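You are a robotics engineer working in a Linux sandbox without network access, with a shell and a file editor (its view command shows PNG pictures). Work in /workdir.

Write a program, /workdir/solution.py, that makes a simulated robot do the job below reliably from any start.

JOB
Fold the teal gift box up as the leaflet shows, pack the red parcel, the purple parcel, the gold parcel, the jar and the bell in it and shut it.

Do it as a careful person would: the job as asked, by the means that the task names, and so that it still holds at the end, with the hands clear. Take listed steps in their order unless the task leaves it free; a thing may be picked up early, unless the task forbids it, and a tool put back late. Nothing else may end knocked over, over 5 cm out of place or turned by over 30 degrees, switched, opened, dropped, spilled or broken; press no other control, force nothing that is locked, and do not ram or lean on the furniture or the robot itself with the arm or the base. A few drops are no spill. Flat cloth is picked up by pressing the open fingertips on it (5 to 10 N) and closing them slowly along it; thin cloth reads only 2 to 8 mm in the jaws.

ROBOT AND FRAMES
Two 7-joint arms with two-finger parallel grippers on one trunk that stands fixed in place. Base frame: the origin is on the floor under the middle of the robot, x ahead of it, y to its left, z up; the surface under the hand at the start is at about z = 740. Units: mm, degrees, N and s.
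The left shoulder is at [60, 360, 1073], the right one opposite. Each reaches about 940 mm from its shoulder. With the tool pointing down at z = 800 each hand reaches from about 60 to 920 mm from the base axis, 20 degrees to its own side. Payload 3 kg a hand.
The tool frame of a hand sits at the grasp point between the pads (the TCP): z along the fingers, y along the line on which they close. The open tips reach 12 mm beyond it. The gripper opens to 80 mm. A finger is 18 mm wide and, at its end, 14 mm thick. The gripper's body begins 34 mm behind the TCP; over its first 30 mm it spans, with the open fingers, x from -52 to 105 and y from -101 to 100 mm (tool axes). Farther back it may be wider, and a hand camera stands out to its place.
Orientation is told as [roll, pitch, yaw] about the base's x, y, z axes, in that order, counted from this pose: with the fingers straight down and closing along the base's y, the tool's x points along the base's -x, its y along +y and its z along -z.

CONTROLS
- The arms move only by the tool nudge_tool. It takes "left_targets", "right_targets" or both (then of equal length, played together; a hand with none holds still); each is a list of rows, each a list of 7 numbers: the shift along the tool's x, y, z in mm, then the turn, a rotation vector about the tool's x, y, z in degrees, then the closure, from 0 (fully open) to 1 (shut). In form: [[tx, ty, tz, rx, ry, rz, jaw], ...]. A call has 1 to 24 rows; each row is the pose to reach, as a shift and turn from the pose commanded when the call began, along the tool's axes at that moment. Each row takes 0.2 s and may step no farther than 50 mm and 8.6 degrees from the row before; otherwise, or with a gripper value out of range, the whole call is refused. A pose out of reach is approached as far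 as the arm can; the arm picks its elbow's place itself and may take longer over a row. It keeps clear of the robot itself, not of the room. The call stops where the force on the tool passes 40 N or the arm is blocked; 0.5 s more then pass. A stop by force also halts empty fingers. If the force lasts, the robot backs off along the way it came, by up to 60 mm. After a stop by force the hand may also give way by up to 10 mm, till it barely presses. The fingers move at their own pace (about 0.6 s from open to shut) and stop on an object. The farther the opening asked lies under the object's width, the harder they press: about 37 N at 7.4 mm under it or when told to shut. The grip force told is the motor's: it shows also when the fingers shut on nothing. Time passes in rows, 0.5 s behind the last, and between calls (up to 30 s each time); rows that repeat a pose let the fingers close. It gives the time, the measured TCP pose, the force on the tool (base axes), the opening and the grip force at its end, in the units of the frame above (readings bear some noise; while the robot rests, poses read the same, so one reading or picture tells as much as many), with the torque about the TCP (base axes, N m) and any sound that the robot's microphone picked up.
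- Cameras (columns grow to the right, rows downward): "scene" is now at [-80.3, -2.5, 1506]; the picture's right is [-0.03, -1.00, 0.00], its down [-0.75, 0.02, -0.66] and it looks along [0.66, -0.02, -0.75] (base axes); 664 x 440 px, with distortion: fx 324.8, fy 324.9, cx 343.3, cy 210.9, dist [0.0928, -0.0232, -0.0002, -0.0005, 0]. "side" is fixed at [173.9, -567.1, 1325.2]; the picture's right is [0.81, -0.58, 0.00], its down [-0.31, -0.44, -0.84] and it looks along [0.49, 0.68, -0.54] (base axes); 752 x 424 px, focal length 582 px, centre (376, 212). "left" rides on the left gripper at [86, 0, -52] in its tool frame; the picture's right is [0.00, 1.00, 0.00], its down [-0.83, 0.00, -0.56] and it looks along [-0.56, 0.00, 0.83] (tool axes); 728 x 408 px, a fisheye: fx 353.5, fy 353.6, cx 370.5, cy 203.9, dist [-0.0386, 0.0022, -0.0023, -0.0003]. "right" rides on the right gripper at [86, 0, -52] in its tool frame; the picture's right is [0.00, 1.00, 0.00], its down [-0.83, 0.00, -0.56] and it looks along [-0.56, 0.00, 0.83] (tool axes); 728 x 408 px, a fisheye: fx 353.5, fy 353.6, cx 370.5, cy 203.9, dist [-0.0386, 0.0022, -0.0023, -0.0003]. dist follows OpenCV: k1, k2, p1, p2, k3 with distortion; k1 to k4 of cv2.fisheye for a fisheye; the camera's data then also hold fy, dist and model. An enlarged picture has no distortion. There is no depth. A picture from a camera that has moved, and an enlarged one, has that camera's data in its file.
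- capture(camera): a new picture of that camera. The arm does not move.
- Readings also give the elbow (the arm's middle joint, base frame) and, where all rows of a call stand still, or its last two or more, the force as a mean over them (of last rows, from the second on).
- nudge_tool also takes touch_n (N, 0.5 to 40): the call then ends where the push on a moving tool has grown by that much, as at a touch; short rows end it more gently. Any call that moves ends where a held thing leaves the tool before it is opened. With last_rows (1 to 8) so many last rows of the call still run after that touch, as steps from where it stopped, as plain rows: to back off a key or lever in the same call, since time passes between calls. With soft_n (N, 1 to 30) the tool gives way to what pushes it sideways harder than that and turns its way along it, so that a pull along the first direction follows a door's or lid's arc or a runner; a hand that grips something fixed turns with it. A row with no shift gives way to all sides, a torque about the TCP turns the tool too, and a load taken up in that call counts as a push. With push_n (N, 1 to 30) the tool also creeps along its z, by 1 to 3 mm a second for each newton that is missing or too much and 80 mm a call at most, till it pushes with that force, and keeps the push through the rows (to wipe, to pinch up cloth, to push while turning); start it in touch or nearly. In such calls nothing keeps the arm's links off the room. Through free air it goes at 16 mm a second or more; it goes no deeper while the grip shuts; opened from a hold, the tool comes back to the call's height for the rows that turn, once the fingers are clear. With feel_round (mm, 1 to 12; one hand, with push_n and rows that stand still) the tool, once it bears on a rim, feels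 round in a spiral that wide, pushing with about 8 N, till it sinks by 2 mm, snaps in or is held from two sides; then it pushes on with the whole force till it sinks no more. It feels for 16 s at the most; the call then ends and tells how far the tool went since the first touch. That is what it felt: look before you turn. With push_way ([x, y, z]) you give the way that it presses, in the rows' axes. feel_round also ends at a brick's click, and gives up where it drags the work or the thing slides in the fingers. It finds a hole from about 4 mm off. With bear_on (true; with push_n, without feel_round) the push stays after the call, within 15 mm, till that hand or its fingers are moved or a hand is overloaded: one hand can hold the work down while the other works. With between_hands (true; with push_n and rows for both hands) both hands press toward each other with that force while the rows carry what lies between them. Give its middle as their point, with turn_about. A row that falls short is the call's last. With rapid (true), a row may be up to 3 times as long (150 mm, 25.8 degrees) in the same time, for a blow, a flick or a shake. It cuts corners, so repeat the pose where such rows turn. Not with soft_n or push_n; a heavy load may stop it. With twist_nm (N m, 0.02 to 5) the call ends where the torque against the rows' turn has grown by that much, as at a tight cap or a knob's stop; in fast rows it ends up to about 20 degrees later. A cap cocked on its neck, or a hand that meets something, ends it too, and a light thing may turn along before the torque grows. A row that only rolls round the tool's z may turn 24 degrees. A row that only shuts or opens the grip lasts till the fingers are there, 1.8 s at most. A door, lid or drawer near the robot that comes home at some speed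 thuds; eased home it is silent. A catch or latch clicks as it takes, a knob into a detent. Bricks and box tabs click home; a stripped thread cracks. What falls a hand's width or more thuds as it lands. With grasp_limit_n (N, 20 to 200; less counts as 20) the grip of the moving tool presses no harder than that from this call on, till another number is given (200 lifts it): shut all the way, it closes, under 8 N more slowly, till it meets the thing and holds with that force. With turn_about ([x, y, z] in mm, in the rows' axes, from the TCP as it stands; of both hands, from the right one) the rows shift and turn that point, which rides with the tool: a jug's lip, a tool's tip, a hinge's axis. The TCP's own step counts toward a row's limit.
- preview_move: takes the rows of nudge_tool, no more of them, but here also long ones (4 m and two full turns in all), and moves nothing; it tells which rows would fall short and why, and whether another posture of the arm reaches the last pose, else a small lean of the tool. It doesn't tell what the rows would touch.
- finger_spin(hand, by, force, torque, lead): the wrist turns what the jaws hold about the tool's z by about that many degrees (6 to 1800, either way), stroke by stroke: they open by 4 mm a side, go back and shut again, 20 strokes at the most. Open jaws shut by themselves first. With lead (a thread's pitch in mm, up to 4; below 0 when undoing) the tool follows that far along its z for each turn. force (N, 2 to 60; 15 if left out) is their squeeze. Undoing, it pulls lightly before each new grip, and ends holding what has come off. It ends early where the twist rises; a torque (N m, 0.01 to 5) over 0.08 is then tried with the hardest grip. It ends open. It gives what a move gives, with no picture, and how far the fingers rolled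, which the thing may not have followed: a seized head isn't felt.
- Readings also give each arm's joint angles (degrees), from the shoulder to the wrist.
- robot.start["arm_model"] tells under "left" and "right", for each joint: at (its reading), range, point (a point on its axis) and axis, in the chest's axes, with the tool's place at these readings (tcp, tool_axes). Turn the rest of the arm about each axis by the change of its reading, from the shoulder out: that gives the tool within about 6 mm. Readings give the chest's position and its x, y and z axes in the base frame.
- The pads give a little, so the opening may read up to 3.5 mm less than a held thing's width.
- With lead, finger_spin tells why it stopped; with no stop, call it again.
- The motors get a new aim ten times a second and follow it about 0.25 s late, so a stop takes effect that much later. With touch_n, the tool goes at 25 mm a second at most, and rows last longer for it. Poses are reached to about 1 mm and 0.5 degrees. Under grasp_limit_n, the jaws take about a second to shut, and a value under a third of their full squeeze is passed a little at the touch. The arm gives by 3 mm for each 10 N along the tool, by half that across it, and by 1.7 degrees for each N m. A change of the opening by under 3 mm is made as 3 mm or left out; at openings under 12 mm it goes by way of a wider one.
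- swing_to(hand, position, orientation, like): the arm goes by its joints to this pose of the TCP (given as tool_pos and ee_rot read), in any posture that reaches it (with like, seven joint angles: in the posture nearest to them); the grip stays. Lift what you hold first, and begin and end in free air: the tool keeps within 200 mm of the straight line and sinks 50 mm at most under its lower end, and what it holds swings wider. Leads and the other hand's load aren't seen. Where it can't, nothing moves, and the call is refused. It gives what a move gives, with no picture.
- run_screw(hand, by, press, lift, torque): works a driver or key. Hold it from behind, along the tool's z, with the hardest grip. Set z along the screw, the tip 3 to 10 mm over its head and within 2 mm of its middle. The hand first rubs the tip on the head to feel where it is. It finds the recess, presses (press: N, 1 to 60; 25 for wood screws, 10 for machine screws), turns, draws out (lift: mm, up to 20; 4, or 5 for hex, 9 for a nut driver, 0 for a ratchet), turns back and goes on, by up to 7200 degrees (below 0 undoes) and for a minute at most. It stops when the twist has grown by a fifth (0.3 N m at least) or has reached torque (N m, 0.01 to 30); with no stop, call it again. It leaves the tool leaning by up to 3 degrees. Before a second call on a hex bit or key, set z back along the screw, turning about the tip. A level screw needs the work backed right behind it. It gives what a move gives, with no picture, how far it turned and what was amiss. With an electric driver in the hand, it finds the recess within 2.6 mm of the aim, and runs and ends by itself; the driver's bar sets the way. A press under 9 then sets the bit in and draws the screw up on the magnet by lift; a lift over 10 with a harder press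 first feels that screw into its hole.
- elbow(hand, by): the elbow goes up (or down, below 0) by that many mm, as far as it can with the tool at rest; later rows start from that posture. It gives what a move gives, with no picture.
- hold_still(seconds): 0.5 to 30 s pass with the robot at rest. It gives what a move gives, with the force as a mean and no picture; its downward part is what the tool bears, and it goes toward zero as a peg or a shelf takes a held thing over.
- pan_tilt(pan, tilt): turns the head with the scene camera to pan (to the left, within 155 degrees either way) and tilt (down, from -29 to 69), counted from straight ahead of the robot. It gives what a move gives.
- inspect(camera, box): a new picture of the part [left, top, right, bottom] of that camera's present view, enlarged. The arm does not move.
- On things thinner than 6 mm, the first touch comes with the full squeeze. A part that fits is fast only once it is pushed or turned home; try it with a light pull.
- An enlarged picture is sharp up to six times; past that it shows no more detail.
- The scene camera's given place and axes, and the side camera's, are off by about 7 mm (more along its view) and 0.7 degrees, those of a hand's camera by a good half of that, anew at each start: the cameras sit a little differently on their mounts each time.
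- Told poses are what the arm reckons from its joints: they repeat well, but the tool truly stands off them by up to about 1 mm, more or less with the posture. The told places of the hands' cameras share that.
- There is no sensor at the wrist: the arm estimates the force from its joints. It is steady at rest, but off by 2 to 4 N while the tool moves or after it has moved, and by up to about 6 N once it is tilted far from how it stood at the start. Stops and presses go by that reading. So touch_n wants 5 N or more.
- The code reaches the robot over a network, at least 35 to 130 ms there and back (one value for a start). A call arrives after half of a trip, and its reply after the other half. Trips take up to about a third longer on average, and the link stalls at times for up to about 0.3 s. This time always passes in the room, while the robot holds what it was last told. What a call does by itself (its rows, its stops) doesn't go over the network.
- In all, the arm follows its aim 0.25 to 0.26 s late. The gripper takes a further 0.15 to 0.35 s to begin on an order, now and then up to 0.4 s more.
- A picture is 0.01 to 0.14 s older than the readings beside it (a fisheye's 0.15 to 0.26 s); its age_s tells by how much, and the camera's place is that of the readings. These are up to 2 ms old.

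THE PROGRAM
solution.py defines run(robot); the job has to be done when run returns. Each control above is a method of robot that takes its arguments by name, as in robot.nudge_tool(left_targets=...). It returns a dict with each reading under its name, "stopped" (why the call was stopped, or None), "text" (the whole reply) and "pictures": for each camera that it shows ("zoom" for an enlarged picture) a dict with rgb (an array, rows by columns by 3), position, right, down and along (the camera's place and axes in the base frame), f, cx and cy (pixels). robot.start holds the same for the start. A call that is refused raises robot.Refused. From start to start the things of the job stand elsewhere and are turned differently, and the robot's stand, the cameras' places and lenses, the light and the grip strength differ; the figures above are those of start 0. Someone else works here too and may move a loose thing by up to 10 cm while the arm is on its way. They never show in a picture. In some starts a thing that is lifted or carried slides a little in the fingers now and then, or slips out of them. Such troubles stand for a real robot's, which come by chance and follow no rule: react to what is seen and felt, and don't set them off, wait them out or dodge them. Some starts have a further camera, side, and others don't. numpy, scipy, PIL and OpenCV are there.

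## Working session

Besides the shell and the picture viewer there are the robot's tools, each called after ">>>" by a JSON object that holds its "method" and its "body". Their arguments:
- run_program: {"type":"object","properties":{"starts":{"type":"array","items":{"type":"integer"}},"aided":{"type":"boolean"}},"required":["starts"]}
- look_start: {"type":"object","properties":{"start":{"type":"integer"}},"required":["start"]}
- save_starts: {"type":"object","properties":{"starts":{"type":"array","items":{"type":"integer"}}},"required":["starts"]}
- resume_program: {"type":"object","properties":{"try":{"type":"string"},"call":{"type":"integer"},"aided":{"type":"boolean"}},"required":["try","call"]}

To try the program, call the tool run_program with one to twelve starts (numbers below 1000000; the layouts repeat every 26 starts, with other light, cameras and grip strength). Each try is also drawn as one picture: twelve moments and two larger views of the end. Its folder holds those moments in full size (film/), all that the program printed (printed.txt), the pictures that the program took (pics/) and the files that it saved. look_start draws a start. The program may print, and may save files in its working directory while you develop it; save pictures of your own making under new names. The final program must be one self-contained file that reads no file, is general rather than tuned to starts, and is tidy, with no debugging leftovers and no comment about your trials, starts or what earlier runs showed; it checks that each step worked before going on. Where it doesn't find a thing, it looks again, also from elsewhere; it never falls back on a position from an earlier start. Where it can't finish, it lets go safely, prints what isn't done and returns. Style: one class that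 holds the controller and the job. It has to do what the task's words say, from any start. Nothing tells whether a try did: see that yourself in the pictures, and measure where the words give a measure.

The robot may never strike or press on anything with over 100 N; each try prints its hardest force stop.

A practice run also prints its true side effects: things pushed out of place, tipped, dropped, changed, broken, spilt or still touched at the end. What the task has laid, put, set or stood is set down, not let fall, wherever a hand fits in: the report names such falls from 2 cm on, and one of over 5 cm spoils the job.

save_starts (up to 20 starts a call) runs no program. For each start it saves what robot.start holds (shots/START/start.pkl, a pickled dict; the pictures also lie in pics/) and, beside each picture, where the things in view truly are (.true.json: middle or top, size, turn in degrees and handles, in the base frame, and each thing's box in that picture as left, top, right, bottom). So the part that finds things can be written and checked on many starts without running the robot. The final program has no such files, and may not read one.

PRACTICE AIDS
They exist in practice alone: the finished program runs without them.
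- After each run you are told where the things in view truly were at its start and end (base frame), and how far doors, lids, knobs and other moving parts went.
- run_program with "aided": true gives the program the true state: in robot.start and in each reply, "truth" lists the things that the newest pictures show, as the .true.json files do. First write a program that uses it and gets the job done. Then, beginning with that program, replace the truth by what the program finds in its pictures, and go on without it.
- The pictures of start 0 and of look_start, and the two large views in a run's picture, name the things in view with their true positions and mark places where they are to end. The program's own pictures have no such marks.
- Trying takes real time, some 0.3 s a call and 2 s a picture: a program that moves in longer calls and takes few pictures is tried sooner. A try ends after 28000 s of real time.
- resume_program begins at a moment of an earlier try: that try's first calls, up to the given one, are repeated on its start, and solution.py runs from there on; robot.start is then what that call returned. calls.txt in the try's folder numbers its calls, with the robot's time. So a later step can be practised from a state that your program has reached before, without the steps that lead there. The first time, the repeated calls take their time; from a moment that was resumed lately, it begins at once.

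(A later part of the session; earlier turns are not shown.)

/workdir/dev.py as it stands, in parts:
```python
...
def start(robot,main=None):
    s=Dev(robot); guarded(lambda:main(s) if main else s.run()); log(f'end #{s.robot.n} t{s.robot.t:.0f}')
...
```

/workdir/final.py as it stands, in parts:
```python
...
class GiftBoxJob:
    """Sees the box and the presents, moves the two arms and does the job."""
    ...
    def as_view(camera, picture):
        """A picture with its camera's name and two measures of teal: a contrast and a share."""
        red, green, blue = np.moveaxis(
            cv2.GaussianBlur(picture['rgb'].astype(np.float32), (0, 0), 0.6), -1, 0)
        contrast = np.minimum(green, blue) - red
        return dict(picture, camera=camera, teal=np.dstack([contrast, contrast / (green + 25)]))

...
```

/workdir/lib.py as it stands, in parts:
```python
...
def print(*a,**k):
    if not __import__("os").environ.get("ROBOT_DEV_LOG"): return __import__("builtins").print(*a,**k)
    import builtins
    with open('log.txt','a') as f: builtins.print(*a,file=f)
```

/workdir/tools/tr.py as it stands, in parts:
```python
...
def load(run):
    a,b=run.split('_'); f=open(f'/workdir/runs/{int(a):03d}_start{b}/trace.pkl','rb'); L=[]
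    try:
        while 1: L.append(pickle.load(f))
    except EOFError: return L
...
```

```bash
cd /workdir; ls tools; cat tools/dry.py; cat /tmp/lay.py; ls runs | tail -12; nproc
```

```text
build.py
cl.py
cl2.py
clear.py
dry.py
dry1.py
edge.json
ortho.py
scan.py
summ.py
tr.py
"""Dry run of final.py on the kinematic mock: reach, joint margins, arm gap, clearance per step."""
import sys; sys.path.insert(0,'/workdir')
import final, pickle, json, glob, numpy as np, inspect, collections
from final import *
from mock import Mock
final.check=lambda c,t:None
class M(Mock):
    def nudge_tool(s,**k):
        for h in ('left','right'):
            t=k.get(h+'_targets')
            if t:
                assert len(t)<=24; p=np.zeros(3); r=Rotation.identity()
                for x in t:
                    q=Rotation.from_rotvec(x[3:6],degrees=True)
                    assert np.linalg.norm(np.array(x[:3])-p)<50 and np.degrees((r.inv()*q).magnitude())<8.6,(s.tag,x); p=np.array(x[:3]); r=q
        return super().nudge_tool(**k)
    def hold_still(s,seconds): s.t+=seconds; return s.read()
STEPS='calibrate rock prise drag lift_side bring_side hold_down push_side fold_ear fold_side raise_front roll_front lock_front fold_front take_tray raise_back fold_wing fold_lid hover_present pick fetch put pack tip_lid enter_wings tuck_flap fold_sides pack_all run'.split()
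class Dry(GiftBoxJob):
    def __init__(s,n):
        s.n=n; super().__init__(M(n,quiet=True)); s.clear=collections.defaultdict(lambda:(999,'')); s.target=None; s.notes=[]
        s.T={t['name']:t for f in glob.glob(f'/workdir/shots/{n}/pics/*.true.json') for t in json.load(open(f))['things']}
    def take(s,camera,points=None): return s.as_view(camera,s.robot.start['pictures'][camera])
    def calibrate(s):
        b=s.T['teal gift box']; s.overview=s.take('scene'); vs=[s.take(c) for c in ('scene','left','right')]
        s.search_box(vs[0],[vec(*b['centre'][:2],b['yaw'])]); s.fit(vs,[],[24,18,12,8,6,4,3,3],True)
        s.find_box=lambda y:None; s.fit=lambda *a,**k:None; m={k:v.copy() for k,v in s.mount.items()}
        super().calibrate(); s.mount=m
    def search_presents(s,names):
        for k in names: t=s.T[k]; s.note_present(k,vec(*t['centre'][:2],t['yaw']))
    def look(s,c=None): return 0
    def see_present(s,h,n): s.target=n; return True
    def rock(s,h,sd): super().rock(h,sd); s.angle[f'{HAND[sd]} side']=16; s.floor[h]=1
    def best_place(s,zone,*a):
        p=super().best_place(zone,*a); s.notes.append(f'{p[:2].astype(int)}m{s.zone_margin(zone,[p])[0]:.0f}'); return p
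    def path_to(s,g,h,sd):
        p=super().path_to(g,h,sd)
        if np.linalg.norm(g-s.place)>40: s.notes.append(f'path m{s.zone_margin(s.rim[1][s.rim[3]],p).min():.0f}')
        return p
    def fetch(s,h,n,g): s.notes.append(f'fetch {n[:4]} {np.degrees(np.arccos(-g[1][2,2])):.0f}'); super().fetch(h,n,g)
    def nudge(s,rows,**k):
        names=[f.function for f in inspect.stack(0)]; tag=next(n for n in names if n in STEPS); s.robot.tag=tag
        for name in s.things:
            if name==s.target or (name in('tray','lid') and tag not in('pick','fetch','hover_present','pack')): continue
            others=[o for o in s.things if o!=name]
            c=min(s.clearance(s.hand_points(*w),others).min() for row in rows.values() for w in row)
            s.clear[tag]=min(s.clear[tag],(round(c),name.split()[0]))
        super().nudge(rows,**k)
def one(n):
    j=Dry(n); j.run(); out=[f'{n} t{j.robot.t:.0f} sw{j.robot.swings} edge {j.edge:.0f} '+' '.join(j.notes)]
    by=collections.defaultdict(list)
    for l in j.robot.log: by[l[0]].append(l)
    for tag,L in by.items():
        g=min(l[1] for l in L); e=max(l[2] for l in L); lim=min(l[3] for l in L); dq=max(l[4] for l in L); c=j.clear[tag]
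        bad=[x for x,ok in ((f'gap{g}',g>8),(f'err{e}',e<2),(f'{lim[1]}:{lim[0]}',lim[0]>2),(f'dq{dq}',dq<32),(f'{c[1]}{c[0]}',c[0]>5)) if not ok]
        if bad: out.append(f'{tag}[{" ".join(bad)}]')
    return ' '.join(out)
if __name__=='__main__':
    from multiprocessing import Pool
    final.print=lambda *a:None
    ns=[int(a) for a in sys.argv[1:]] or range(26)
    with Pool(2) as p:
        for o in p.imap(one,ns): print(o,flush=True)
import sys; sys.path.insert(0,'/workdir')
import numpy as np,json,glob,pickle
for n in range(26):
    T={t['name']:t for f in glob.glob(f'/workdir/shots/{n}/pics/*.true.json') for t in json.load(open(f))['things']}; b=T['teal gift box']
    st=pickle.load(open(f'/workdir/shots/{n}/start.pkl','rb'))
    out=f"{n:2d} box {b['centre'][0]:.0f},{b['centre'][1]:.0f},{b['yaw']:.0f} |"
    for k in ('red parcel','purple parcel','gold parcel','jar','bell'):
        t=T[k]; c=np.array(t['centre'][:2]); d=c-(60,-360); r=np.hypot(*d); hd=np.degrees(np.arctan2(d[1],d[0]))
        out+=f" {k[:3]} {c[0]:.0f},{c[1]:.0f}"+(f" r{r:.0f}" if r>770 or r<330 else '')+(f" d{(t['yaw']-hd+90)%180-90:.0f}" if 'parcel' in k and (r>770 or r<330) else '')+';'
    print(out, np.round(st['left_tool_pos']).astype(int),np.round(st['right_tool_pos']).astype(int))
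069_start0
070_start0
071_start0
072_start0
073_start0
074_start0
075_start0
075_start10
075_start2
075_start4
075_start5
075_start9
2
```

```bash
cd /workdir; cat runs/075_start4/log.txt | sed 's/  */ /g' | cut -c1-150; python /tmp/lay.py | cut -c1-190
```

```text
#0 t0 prepare 
#0 t0 calibrate 
 place (469 312 -90) margin 13 edge 401
#11 t14 fold_sides 
#11 t14 bring_side -1 -1 (469 312 -90)
 #14 look (588 318 -1) d(-0 0 0) sh0.52 err(0.3 -1.8 -0.0) LS-0/0
#16 t20 rock -1 -1
 #25 look (593 318 -1) d(-3 0 0) sh0.51 err(0.3 -1.6 0.2) LS18/16
#27 t41 prise -1 -1
 #35 look (573 319 -0) d(-2 0 1) sh0.49 err(0.4 -1.3 -0.0) LS61/60
 #45 look (469 307 -90) d(0 0 0) sh0.73 err(1.0 0.2 0.0) LS59/60
#47 t75 bring_side 1 1 (469 312 -90)
 #50 look (469 307 -90) d(0 0 0) sh0.59 err(1.1 0.3 0.2) RS-1/1
#52 t80 rock 1 1
 #61 look (472 315 -90) d(0 3 -0) sh0.59 err(0.5 -0.2 -0.0) RS14/16
#63 t101 prise 1 1
 #71 look (472 295 -90) d(2 0 -0) sh0.56 err(0.4 0.1 0.5) RS59/60
 #81 look (468 316 -90) d(1 -1 -0) sh0.73 err(0.2 0.5 -0.3) RS60/60
#82 t130 fold_side 1
 #86 look (468 315 -90) d(1 -0 0) sh0.60 err(0.8 0.1 -0.3) RS60/60
 #107 look (470 318 -90) d(-3 2 -0) sh0.60 err(0.8 -0.2 -0.3) RS92/92 RF90/89 RB90/89
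#109 t186 fold_side -1
 #113 look (470 318 -90) d(-0 0 -0) sh0.62 err(0.7 0.1 -0.4) LS58/59
 #135 look (471 311 -90) d(7 1 1) sh0.61 err(-0.1 0.5 0.2) LS92/92 LB90/89 LF89/88
#137 t244 fold_tray 
#137 t244 fold_front 
 #140 look (471 311 -90) d(-0 -0 0) sh0.56 err(-0.2 0.3 0.3) FW-0/-0
 #154 lock_front:917 STOP stopped in row 7 (right hand): the held thing left the tool; the commanded pose is now the measured one
#164 t290 fold_cover 
 place (517 232 -90) margin 12 edge 401
#164 t290 fold_lid (517 232 -90)
 #167 look (471 309 -90) d(2 -0 -0) sh0.48 err(-0.3 -0.8 0.3) 
 #200 look (515 232 -90) d(0 -2 0) sh0.53 err(0.5 0.4 0.2) BW40/40 FL60/59 LW50/52 RW63/52
#202 t378 pack_all 
 place (493 304 -90) margin 12 edge 401
#203 t382 take_tray (493 304 -90)
 #205 look (514 232 -90) d(-1 -1 -0) sh0.46 err(-0.5 -0.8 -0.1) 
#210 t390 pack red parcel
 #219 pack:1221 STOP stopped in row 3 (right hand): the held thing left the tool; the commanded pose is now the measured one
!! pack: stopped in row 3 (right hand): the held thing left the tool; the commanded pose is now the measured one
#220 t404 pack red parcel
 #230 look (494 302 -90) d(2 1 0) sh0.44 err(0.7 -0.2 0.1) 
#239 t428 pack purple parcel
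!! pack: the purple parcel has slipped out
#248 t441 pack purple parcel
 #258 look (494 302 -90) d(0 0 -0) sh0.44 err(0.7 -0.2 0.1) 
#267 t465 pack gold parcel
 #277 look (494 302 -90) d(0 0 0) sh0.02 err(1.0 -0.2 0.1) 
#290 t488 pack jar
 #300 look (494 302 -90) d(-1 0 -0) sh0.02 err(0.5 0.3 0.1) 
#313 t513 pack bell
 #323 look (494 302 -90) d(0 -0 0) sh0.01 err(0.6 0.3 0.1) 
#336 t538 shut_box 
#336 t538 shut 
 #338 look (494 302 -90) d(0 -0 -0) sh0.02 err(0.6 0.2 -0.1) BW40/39 LID1/0
 #349 look (495 303 -89) d(-0 0 1) sh0.44 err(0.2 1.5 -0.1) LID41/40
 #358 look (486 307 -89) d(-4 -8 -0) sh0.48 err(0.0 1.2 -0.2) LID66/65
 #370 tuck_flap:1312 STOP short by 19.0 mm and 2.0 degrees)
!! shut: a pose is out of reach
 #372 back_off:570 STOP short by 14.0 mm and 0.0 degrees)
#372 t600 shut 
 #374 look (483 307 -90) d(0 -3 -1) sh0.01 err(0.1 0.3 -0.8) BW21/88 LID-5/91
 #385 look (485 307 -90) d(0 2 0) sh0.35 err(0.1 1.4 0.3) LID32/91
 #398 look (486 307 -90) d(0 1 0) sh0.43 err(0.2 2.0 0.4) LID74/91
 #413 look (468 306 -91) d(0 -18 -1) sh0.51 err(-0.5 2.2 0.4) LID94/92 FL62/87
#419 t666 park -1 1
!! Done.
end #421 t675
 0 box 568,123,4 | red 501,-100; pur 614,-102; gol 708,-207; jar 551,-200; bel 725,-69; [646 238 988] [ 641 -282 1008]
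 1 box 667,306,4 | red 556,25; pur 682,33; gol 867,-4 r882 d4; jar 763,-117; bel 545,-74; [ 540  388 1021] [ 596 -171 1032]
 2 box 532,159,18 | red 470,-79; pur 808,-160 r774 d20; gol 656,-165; jar 466,-269; bel 437,-186; [ 634  207 1051] [ 547 -226 1007]
 3 box 545,219,3 | red 388,-72; pur 519,-70; gol 682,-67; jar 721,-166; bel 488,-191; [506 243 991] [ 489 -217  989]
 4 box 588,320,-1 | red 481,-34; pur 633,-62; gol 603,37; jar 593,-154; bel 761,-71; [ 491  239 1078] [ 519 -184 1042]
 5 box 567,217,20 | red 529,-145; pur 636,-83; gol 775,-158; jar 431,-193; bel 480,-26; [ 572  190 1049] [ 520 -258  985]
 6 box 618,169,3 | red 604,-206; pur 589,-71; gol 847,-56 r844 d37; jar 496,-165; bel 738,-137; [577 193 975] [ 572 -264 1052]
 7 box 666,207,-28 | red 825,-292; pur 653,-138; gol 894,-152 r860 d63; jar 559,-95; bel 614,-244; [ 636  197 1005] [ 611 -268  982]
 8 box 702,175,4 | red 621,-204; pur 520,-185; gol 752,-160; jar 600,-60; bel 843,-145 r812; [ 591  242 1069] [ 511 -284 1028]
 9 box 598,191,27 | red 555,-41; pur 666,-168; gol 444,-98; jar 757,-212; bel 558,-177; [ 530  272 1048] [ 550 -197 1058]
10 box 603,225,27 | red 748,-289; pur 605,-95; gol 742,-109; jar 483,-126; bel 486,-238; [ 591  222 1068] [ 633 -236  988]
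11 box 643,151,8 | red 519,-153; pur 649,-58; gol 903,-130 r874 d-37; jar 765,-83; bel 681,-208; [ 590  276 1044] [ 558 -228  994]
12 box 601,323,14 | red 496,24; pur 595,-87; gol 774,47 r822 d35; jar 817,-78 r808; bel 698,-48; [593 335 979] [ 574 -162 1069]
13 box 402,179,19 | red 299,-54; pur 625,-159; gol 253,-198 r252 d54; jar 460,-80; bel 456,-173; [ 518  149 1019] [ 469 -324 1026]
14 box 557,154,14 | red 775,-287; pur 591,-122; gol 717,-150; jar 520,-267; bel 820,-150 r788; [ 534  215 1058] [ 552 -303 1062]
15 box 712,212,17 | red 594,-11; pur 690,-199; gol 812,-119 r790 d36; jar 731,-17; bel 603,-94; [ 544  318 1029] [ 540 -241 1035]
16 box 494,215,-5 | red 560,-41; pur 629,-195; gol 670,-65; jar 416,-87; bel 771,-152; [630 215 986] [ 635 -235 1042]
17 box 674,111,7 | red 553,-191; pur 681,-176; gol 566,-303; jar 681,-283; bel 788,-197; [508 123 975] [ 546 -341 1013]
18 box 629,172,28 | red 530,-164; pur 652,-197; gol 758,-132; jar 757,-26 r773; bel 772,-255; [512 236 990] [ 562 -216 1007]
19 box 709,256,23 | red 593,-125; pur 686,-49; gol 787,-179; jar 781,-78 r774; bel 578,6; [ 578  251 1059] [ 612 -205 1024]
20 box 716,222,-1 | red 679,-84; pur 697,-227; gol 885,-185 r843 d-41; jar 613,-191; bel 778,-214; [ 589  175 1070] [ 606 -277 1021]
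21 box 656,169,-29 | red 548,-86; pur 646,-215; gol 792,-71 r787 d11; jar 526,-219; bel 684,-89; [524 246 973] [ 448 -253 1071]
22 box 624,137,13 | red 517,-176; pur 592,-138; gol 789,-227; jar 443,-190; bel 695,-138; [ 562  195 1068] [ 583 -319  973]
23 box 633,214,22 | red 582,-161; pur 603,-67; gol 734,-91; jar 815,-199 r772; bel 481,-179; [ 540  232 1023] [ 595 -211 1044]
24 box 567,182,1 | red 500,-109; pur 672,-56; gol 770,-175; jar 616,-144; bel 605,-213; [ 625  306 1027] [ 574 -233 1003]
25 box 573,236,-13 | red 411,-97; pur 515,-11; gol 564,-154; jar 398,36; bel 708,-40; [ 463  270 1054] [ 569 -204 1035]
```

```bash
cd /workdir; cat mock.py; cat tools/scan.py; cat tools/dry1.py; cat tools/build.py
```

```text
"""Kinematic stand-in for the robot: reports reach, joint margins and arm-arm gap."""
from arm import *
import copy,builtins
class Refused(Exception): pass
class Mock:
    Refused=Refused
    def __init__(s,n=0,state=None,quiet=False):
        s.start=pickle.load(open(f'/workdir/shots/{n}/start.pkl','rb')); st=state or s.start
        s.arm={h:Arm(s.start['arm_model'][h],np.array(s.start['chest position'])) for h in ('left','right')}
        for a in s.arm.values(): a.rng[3,0]=np.radians(29)
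        s.q={h:np.radians(st[h+'_joint angles']) for h in s.arm}; s.w={h:st[h+'_gripper_width'] for h in s.arm}
        s.cmd={h:(np.array(st[h+'_tool_pos']),rot(st[h+'_ee_rot'])) for h in s.arm}; s.t=0; s.swings=0; s.log=[]; s.quiet=quiet; s.tag=''
        s.start={**s.start,**s.read(),'pictures':s.start['pictures']}
    def read(s):
        r={'chest position':s.start['chest position'],'stopped':None,'text':'','time_s':round(s.t,1),'pictures':{}}
        for h in s.arm:
            r.update({h+'_tool_pos':list(s.cmd[h][0]),h+'_ee_rot':list(rpy_of(s.cmd[h][1])),h+'_wrist_force':[0,0,12.],h+'_moment':[0,0,0],h+'_gripper_width':max(2.4,s.w[h]),h+'_grip_force':20.,h+'_joint angles':list(np.degrees(s.q[h])),h+'_elbow':list(s.arm[h].fk(s.q[h])[2][3])})
        return r
    def gap(s): return gap(balls(s.arm['left'].rods(s.q['left'],IN['left'])),balls(s.arm['right'].rods(s.q['right'],IN['right'])))
    def nudge_tool(s,left_targets=None,right_targets=None,**k):
        T={h:t for h,t in (('left',left_targets),('right',right_targets)) if t}; c0=dict(s.cmd); g=999; err=0; lim=(999,''); dq=0
        for i in range(len(next(iter(T.values())))):
            for h,t in T.items():
                p0,R0_=c0[h]; p=p0+R0_@np.array(t[i][:3]); R=R0_@Rot.from_rotvec(t[i][3:6],degrees=True).as_matrix()
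                q,e=s.arm[h].ik(s.q[h],p,R); dq=max(dq,np.degrees(abs(q-s.q[h])).max()); s.q[h]=q; s.cmd[h]=(p,R); s.w[h]=80*(1-t[i][6]); err=max(err,e)
                m=np.degrees(np.minimum(q-s.arm[h].rng[:,0],s.arm[h].rng[:,1]-q)); lim=min(lim,(round(m.min()),f'{h[0]}j{m.argmin()+1}'))
            g=min(g,s.gap()); s.t+=.2
        s.t+=.6; s.log.append((s.tag,round(g),round(err),lim,round(dq)))
        if not s.quiet: builtins.print(f'   mock {len(s.log)} {"".join(h[0] for h in T)} gap {g:.0f} err {err:.0f} lim {lim} dq {dq:.0f}')
        return s.read()
    def swing_to(s,hand,position,orientation,like):
        p,R=np.array(position,float),rot(orientation); a=s.arm[hand]; q,e=a.ik(np.radians(like),p,R); s.swings+=1
        for _ in range(25):
            n=s.null(hand,q); d=n@(np.radians(like)-q)
            if abs(d)<0.01: break
            q,e=a.ik(np.clip(q+n*np.clip(d*0.7,-.25,.25),*a.rng.T),p,R)
        s.q[hand]=q; s.cmd[hand]=(p,R); s.t+=2
        return s.read()
    def null(s,h,q):
        t,R,P,A=s.arm[h].fk(q); return np.linalg.svd(np.vstack([np.cross(A,t-P).T/1000,A.T]))[2][-1]
    def swivel(s,h):
        t,R,P,A=s.arm[h].fk(s.q[h]); S=np.array([60,-360*IN[h],1073.]); ax=P[4]-S; ax/=np.linalg.norm(ax); e=P[3]-S; side=np.cross(ax,[0,0,1.]); side/=np.linalg.norm(side)
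        return np.degrees(np.arctan2(IN[h]*e@side,e@np.cross(side,ax)))
    def __getattr__(s,n): return lambda **k:s.read()
IN={'left':-1,'right':1}
def state(run,i):
    f=open(run+'/trace.pkl','rb'); L=[]
    try:
        while 1: L.append(pickle.load(f))
    except EOFError: pass
    return L[i-1][2]
NAMES='upper elbow fore bar wrist link flange hand body1 body2 cam black fingers'.split()
def closest(m):
    A=m.arm['left'].rods(m.q['left'],-1); B=m.arm['right'].rods(m.q['right'],1)
    L=sorted((round(gap(balls([a]),balls([b]))),NAMES[i],NAMES[j]) for i,a in enumerate(A) for j,b in enumerate(B))
    return ' '.join(f'{a}-{b}:{g}' for g,a,b in L[:3])
"""scan.py stage : kinematic margins of a stage over box places and swivels"""
import sys; sys.path.insert(0,'/workdir/tools')
from dry import *
import itertools
class S(Dry):
    def __init__(s,place,sw):
        super().__init__(0); s.place=vec(*place,-90)[:3]; s.sw=sw; s.edge=place[0]-90; s.things={'x':(vec(0,0,0),vec(1,1,1),0)}
    def set_elbow(s,hand,swivel=0): super().set_elbow(hand,s.sw.get(swivel,swivel))
    def nudge(s,rows,**k):
        f=sys._getframe(1)
        while f.f_code.co_name not in STEPS: f=f.f_back
        s.robot.tag=f.f_code.co_name+(str(f.f_locals.get('side','')) if 'side' in f.f_locals else ''); GiftBoxJob.nudge(s,rows,**k)
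def summary(j,tags):
    L=[l for l in j.robot.log if l[0] in tags]
    g=min(l[1] for l in L); e=max(l[2] for l in L); lim=min(l[3] for l in L); dq=max(l[4] for l in L)
    return ' '.join(x for x,ok in ((f'g{g}',g>8),(f'E{e}',e<2),(f'{lim[1]}:{lim[0]}',lim[0]>5),(f'd{dq}',dq<24)) if not ok) or 'ok'
def lid(a):
    place,v=a; j=S(place,{0:v}); j.park(-1,1); j.fold_lid(j.place)
    return ' / '.join(summary(j,t) for t in (('raise_back','fold_lid'),('fold_wing1',),('fold_wing-1',)))
def shut(a):
    place,v=a; j=S(place,{0:v}); j.park(-1,1); j.angle.update({'back wall':40}); j.shut()
    return ' / '.join(summary(j,t) for t in (('tip_lid',),('enter_wings',),('tuck_flap',)))
if __name__=='__main__':
    from multiprocessing import Pool
    f=globals()[sys.argv[1]]; places=eval(sys.argv[2]); vs=eval(sys.argv[3])
    with Pool(2) as p:
        for pl in places: print(pl,' || '.join(f'{v}: {r}' for v,r in zip(vs,p.map(f,[(pl,v) for v in vs]))),flush=True)
import sys; sys.path.insert(0,'/workdir/tools')
from dry import *
n=int(sys.argv[1]); pat=sys.argv[2].split(',')
class D(Dry):
    def nudge(s,rows,**k):
        super().nudge(rows,**k); l=s.robot.log[-1]
        if l[0] in pat or pat==['all']: print(len(s.robot.log),l,*[f"{HAND[h][0]}{((s.aim[h][0]-vec(*s.place[:2],740))@turn(Z,s.place[2])).astype(int)}{np.degrees(s.robot.q[HAND[h]]).astype(int)}" for h in rows],__import__("mock").closest(s.robot) if l[1]<10 else "")
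D(n).run()
import glob
open('/workdir/final.py','w').write(''.join(open(f).read() for f in sorted(glob.glob('/workdir/src/*.py'))))
```

```bash
cd /workdir; grep -h "STOP" runs/075_*/log.txt | sed 's/; the commanded.*//' | cut -c1-150 | head -40; W=120 ./f 75_4 210 238
```

```text
  #153 lock_front:917 STOP stopped in row 7 (right hand): the held thing left the tool
  #249 put:1185 STOP stopped in row 6 (right hand): the force on the tool changed by as much as was asked
  #116 rock:696 STOP stopped in row 6 (right hand): the force on the tool passed its limit at 40 N (the readings are from after the stop)
  #222 lock_front:917 STOP stopped in row 7 (right hand): the held thing left the tool
  #252 roll_front:907 STOP stopped in row 2 (right hand): the force on the tool passed its limit at 44 N (the readings are from after the stop)
  #264 roll_front:907 STOP stopped in row 2 (right hand): the force on the tool passed its limit at 41 N (the readings are from after the stop)
  #152 lock_front:917 STOP stopped in row 6 (right hand): the held thing left the tool
  #175 roll_front:907 STOP stopped in row 2 (right hand): the force on the tool passed its limit at 42 N (the readings are from after the stop)
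  #186 roll_front:907 STOP stopped in row 2 (right hand): the force on the tool passed its limit at 40 N (the readings are from after the stop)
  #154 lock_front:917 STOP stopped in row 7 (right hand): the held thing left the tool
  #219 pack:1221 STOP stopped in row 3 (right hand): the held thing left the tool
  #370 tuck_flap:1312 STOP  short by 19.0 mm and 2.0 degrees)
  #372 back_off:570 STOP  short by 14.0 mm and 0.0 degrees)
  #150 roll_front:907 STOP stopped in row 2 (right hand): the force on the tool passed its limit at 43 N (the readings are from after the stop)
  #161 roll_front:907 STOP stopped in row 2 (right hand): the force on the tool passed its limit at 42 N (the readings are from after the stop)
  #173 roll_front:907 STOP stopped in row 2 (right hand): the force on the tool passed its limit at 43 N (the readings are from after the stop)
  #72 prise:722 STOP stopped in row 10 (left hand): the held thing left the tool
  #204 lock_front:917 STOP stopped in row 6 (right hand): the held thing left the tool
  #262 pick:1146 STOP stopped in row 5 (right hand): the force on the tool changed by as much as was asked
  #302 put:1185 STOP stopped in row 3 (right hand): the force on the tool changed by as much as was asked
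#210 t390 leave_tray:996 R(62 -70 96) F(3 -1 -2) w40.3 g0 WT82 RF90 IW97 FW89 RS91 RB89 LF90 BW39 LS91
#210 t390 pack red parcel
#211 t390 hover_present:1093 R(62 -70 150) F(2 -1 -3) w40.3 g0 WT82 RF90 IW97 FW89 RS91 RB89 LF90 BW39 LS91
#212 t393 hover_present:1094 R(338 -9 150) F(-1 0 -2) w80.0 g0 RS91 RW52 RF90 RB89 LW52 LS91 LF90
#214 t394 pick:1145 R(337 -10 60) F(1 -1 0) w72.0 g0 RS91 RF90 RB89 RW52 LW52 LS91
#215 t396 pick:1146 R(338 -11 31) F(0 -1 -1) w72.0 g0 RS91 RF90 RB89 RW52 LW52 LS91
#216 t398 pick:1147 R(338 -11 31) F(1 -1 -1) w56.0 g0 RS91 RF90 RB89 RW52 LW52 LS91
#217 t399 pick:1149 R(337 -11 32) F(1 -2 2) w48.1 g11 RS91 RF90 RB89 RW52 LW52 LS91
#218 t400 pick:1151 R(338 -11 88) F(0 -1 -2) w48.1 g11 RS91 RF90 RB89 RW52 LW52 LS91
#219 t402 pack:1221 R(316 -11 87) F(2 0 -2) w46.4 g0 RS91 RF90 RB89 RW52 LW52 LS91 WT82
 #219 pack:1221 STOP row 3 (right hand): the held thing left the tool
#220 t404 back_off:570 R(317 -11 208) F(1 -1 -1) w54.3 g0 RS91 RW52 RF90 RB89 LW52 LS91 LF90
#220 t404 pack red parcel
#221 t405 hover_present:1093 R(317 -11 207) F(1 -1 -1) w54.3 g0 RS91 RW52 RF90 RB89 LW52 LS91 LF90
#222 t406 hover_present:1094 R(337 -10 149) F(1 -1 -1) w80.0 g0 RS91 RW52 RF90 RB89 LW52 LS91 LF90
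#224 t408 pick:1145 R(331 -9 59) F(0 -1 0) w72.0 g0 RS91 RF90 RB89 RW52 LW52 LS91
#225 t410 pick:1146 R(331 -8 30) F(-0 -0 2) w72.0 g0 RS91 RF90 RB89 RW52 LW52 LS91
#226 t411 pick:1147 R(332 -9 31) F(0 1 1) w56.0 g0 RS91 RF90 RB89 RW52 LW52 LS91
#227 t413 pick:1149 R(332 -9 31) F(0 1 1) w48.1 g11 RS91 RF90 RB89 RW52 LW52 LS91
#228 t414 pick:1151 R(331 -9 86) F(1 -2 -2) w48.1 g11 RS91 RF90 RB89 RW52 LW52 LS91
#229 t418 pack:1221 R(215 -9 86) F(0 0 -2) w48.1 g10 RS91 RF90 RB89 RW52 WT82 IW97 FW89 BW39 LID0
 #230 look (494 302 -90) d(2 1 0) sh0.44 err(0.7 -0.2 0.1) 
#233 t420 put:1183 R(-1 -9 86) F(1 -1 -1) w48.1 g10 WT82 IW97 FW89 BW39 LF90 RF90 LS91 RS91 LB89
#234 t421 put:1184 R(-0 7 66) F(-0 -2 -1) w48.1 g11 WT82 IW97 FW89 BW39 LB89 RB89 LF90 LS91 RF90
#235 t422 put:1185 R(-1 7 37) F(1 -2 -1) w48.1 g11 IW97 WT82 FW89 BW39 LB89 RB89 LF90 LS91 RF90
#236 t423 put:1186 R(-1 7 37) F(1 -2 -1) w48.1 g11 IW97 WT82 FW89 BW39 LB89 RB89 LF90 LS91 RF90
#237 t424 put:1187 R(-1 6 33) F(2 -1 -0) w48.1 g11 IW97 WT82 FW89 BW39 LB89 RB89 LF90 LS91 RF90
#238 t426 put:1190 R(-0 7 103) F(1 -1 -2) w55.1 g0 WT82 IW97 FW89 BW39 RB89 LB89 RS91 LS91 RF90
```

```bash
cd /workdir; export OMP_NUM_THREADS=1 OPENBLAS_NUM_THREADS=1; time python tools/dry.py 13 3 2 20 7 1 2>&1 | cut -c1-900
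```

```text
13 t553 sw20 edge 208 [323 248]m12 path m-2 [323 208]m12 [331 176]m16 fetch purp 0 fetch gold 0 lift_side[lj4:2 dq41] drag[lj4:0 dq113] bring_side[lj4:0] fold_side[err3 lj4:0 dq42] hold_down[lj4:0 dq36] push_side[gap-1 err10 lj4:0 dq46] fold_ear[err50 lj4:0 dq173 left-1] fold_front[lj4:2] fold_lid[dq32] fold_wing[lj5:0 dq40 left0] pick[leaflet3] pack[lid-27] fetch[leaflet2] tuck_flap[gap-8]
3 t508 sw18 edge 315 [454 240]m12 path m14 [462 232]m14 [478 192]m14 push_side[gap-1 dq47] fold_ear[dq44] fold_wing[left1] pack[lid-27] tuck_flap[gap-8]
2 t508 sw19 edge 360 [491 208]m17 path m4 [491 192]m28 [491 152]m39 prise[red2] push_side[gap-1] fold_wing[left-6] pack[lid-27] tuck_flap[gap-8]
20 t529 sw21 edge 562 [621 224]m11 path m18 [637 176]m49 [653 152]m24 fetch gold 12 prise[red4] push_side[gap-1] fold_ear[err11 rj4:0] raise_back[err89 lj4:0 dq57] fold_lid[err5 lj2:0] fold_wing[err30 lj4:0] pack[lid-27] tip_lid[err99 lj4:0] tuck_flap[gap-56 err93 lj4:0]
7 t525 sw19 edge 517 [601 192]m14 path m25 [593 192]m25 [609 152]m18 fetch gold 26 push_side[gap-1] raise_back[err56 lj4:0 dq52] fold_lid[lj2:0] fold_wing[lj4:0] pack[lid-27] tip_lid[err63 lj4:0] tuck_flap[gap-44 err58 lj4:0]
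1 t557 sw18 edge 463 [523 312]m16 path m14 [571 288]m12 [555 208]m-3 fetch purp 0 fetch gold 22 fetch gold 0 fetch gold 0 rock[rj4:0] prise[red2] push_side[gap-1] raise_back[err55 lj4:0 dq38] fold_lid[lj2:0] fold_wing[err16 lj4:0 purple-4] hover_present[lid-5] pick[lid-5] pack[lid-27] fetch[lid-2] tip_lid[gap4 err16 lj4:0] tuck_flap[gap-17 err6 lj4:0]
real	0m23.395s
user	0m42.297s
sys	0m0.335s
```

```bash
cd /workdir; W=100 ./f 75_0 246 251; W=100 ./f 75_9 260 263;  W=100 ./f 75_9 298 303; python - <<'E'
import pickle,numpy as np,cv2,sys
sys.path.insert(0,'/workdir')
from final import *
for n in (0,3,7,13,20,22):
    st=pickle.load(open(f'shots/{n}/start.pkl','rb'))
    for c in ('scene','left'):
        v=GiftBoxJob.as_view(c,st['pictures'][c]); s=v['teal'][...,1]
        h,_=np.histogram(s,np.arange(-0.8,0.9,0.1)); print(n,c,(100*h/h.sum()).round().astype(int))
E
```

```text
#247 t446 put:1183 R(65 -10 86) F(0 -1 -2) w48.2 g10 RS92 RF90 WT81 IW98 RB90 FW89 BW40 RW52 LF90
#248 t448 put:1184 R(65 6 67) F(-0 -1 -1) w48.2 g11 RS92 RB90 RF90 WT81 IW98 FW89 BW40 RW52 LID0
#249 t450 put:1185 R(65 7 41) F(1 -1 -3) w48.2 g10 RS92 RB90 RF90 IW98 WT81 FW89 BW40 RW52 LID0
 #249 put:1185 STOP row 6 (right hand): the force on the tool changed by as much as was asked
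#250 t452 back_off:570 R(65 6 160) F(0 -1 -2) w56.0 g0 RS92 WT81 RB90 RF90 IW98 FW89 RW52 BW40 LID0
#250 t452 pack gold parcel
#251 t453 hover_present:1093 R(65 6 160) F(0 -1 -1) w56.0 g0 RS92 WT81 RB90 RF90 IW98 FW89 RW52 BW40
#261 t444 pick:1145 R(203 35 58) F(-0 1 -0) w72.1 g0 RS92 RB89 RW52 RF90 BW39 WT81 IW98 FW89 LID0
#262 t445 pick:1146 R(202 35 45) F(-2 0 1) w72.1 g0 RS92 RB89 RW52 RF90 BW39 IW98 WT81 FW89 LID0
 #262 pick:1146 STOP row 5 (right hand): the force on the tool changed by as much as was asked
#263 t448 back_off:570 R(203 35 165) F(-1 1 1) w80.1 g0 RW52 RS92 RB89 RF90 LID0 WT81 BW39 IW98 FW89
#263 t448 pack red parcel
#300 t487 put:1183 R(-4 -11 87) F(-0 1 -0) w47.9 g16 WT81 IW98 FW89 LF90 BW36 RF90 LS92 LB89 RS92
#301 t488 put:1184 R(-4 5 68) F(-1 1 2) w47.9 g15 WT81 IW98 FW89 BW36 LB89 LF90 LS92 RB88 RF90
#302 t489 put:1185 R(-4 5 66) F(-3 0 -1) w47.9 g15 WT81 IW98 FW89 BW36 LB89 LF90 LS92 RB88 RF90
 #302 put:1185 STOP row 3 (right hand): the force on the tool changed by as much as was asked
#303 t491 back_off:570 R(-3 6 186) F(-2 0 -0) w55.9 g0 WT81 IW98 FW89 BW36 LB89 LID-0 RB88 LS92 LF90
#303 t491 pack purple parcel
0 scene [ 0  0  1  1 10  3 11 45 23  0  0  1  4  0  0  0]
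0 left [ 0  0  0  2 29  4 13 21  2  2  1  5 21  0  0  0]
3 scene [ 0  1  1  1 12  3 16 44 16  1  0  2  3  0  0  0]
3 left [ 0  0  0  4 22  6 17  9  2  1  1 13 24  0  0  0]
7 scene [ 0  0  1  1  6  2 10 53 25  0  0  0  2  0  0  0]
7 left [ 0  0  0  2 24  7 11 17  2  1  1  4 29  0  0  0]
13 scene [ 1  1  1  1 11  3 21 43 11  1  0  1  5  0  0  0]
13 left [ 0  0  0  6 22  7 22 17  5  3  1  4 13  0  0  0]
20 scene [ 1  0  1  1  8  3 14 46 19  1  0  1  3  0  0  0]
20 left [ 0  1  1  1 10 18 10 21 13  1  1  1 22  0  0  0]
22 scene [ 1  1  0  1  2  8  2 20 61  0  0  0  2  0  0  0]
22 left [ 0  0  0  1 19 10  9 25  3  2  1  2 27  0  0  0]
```

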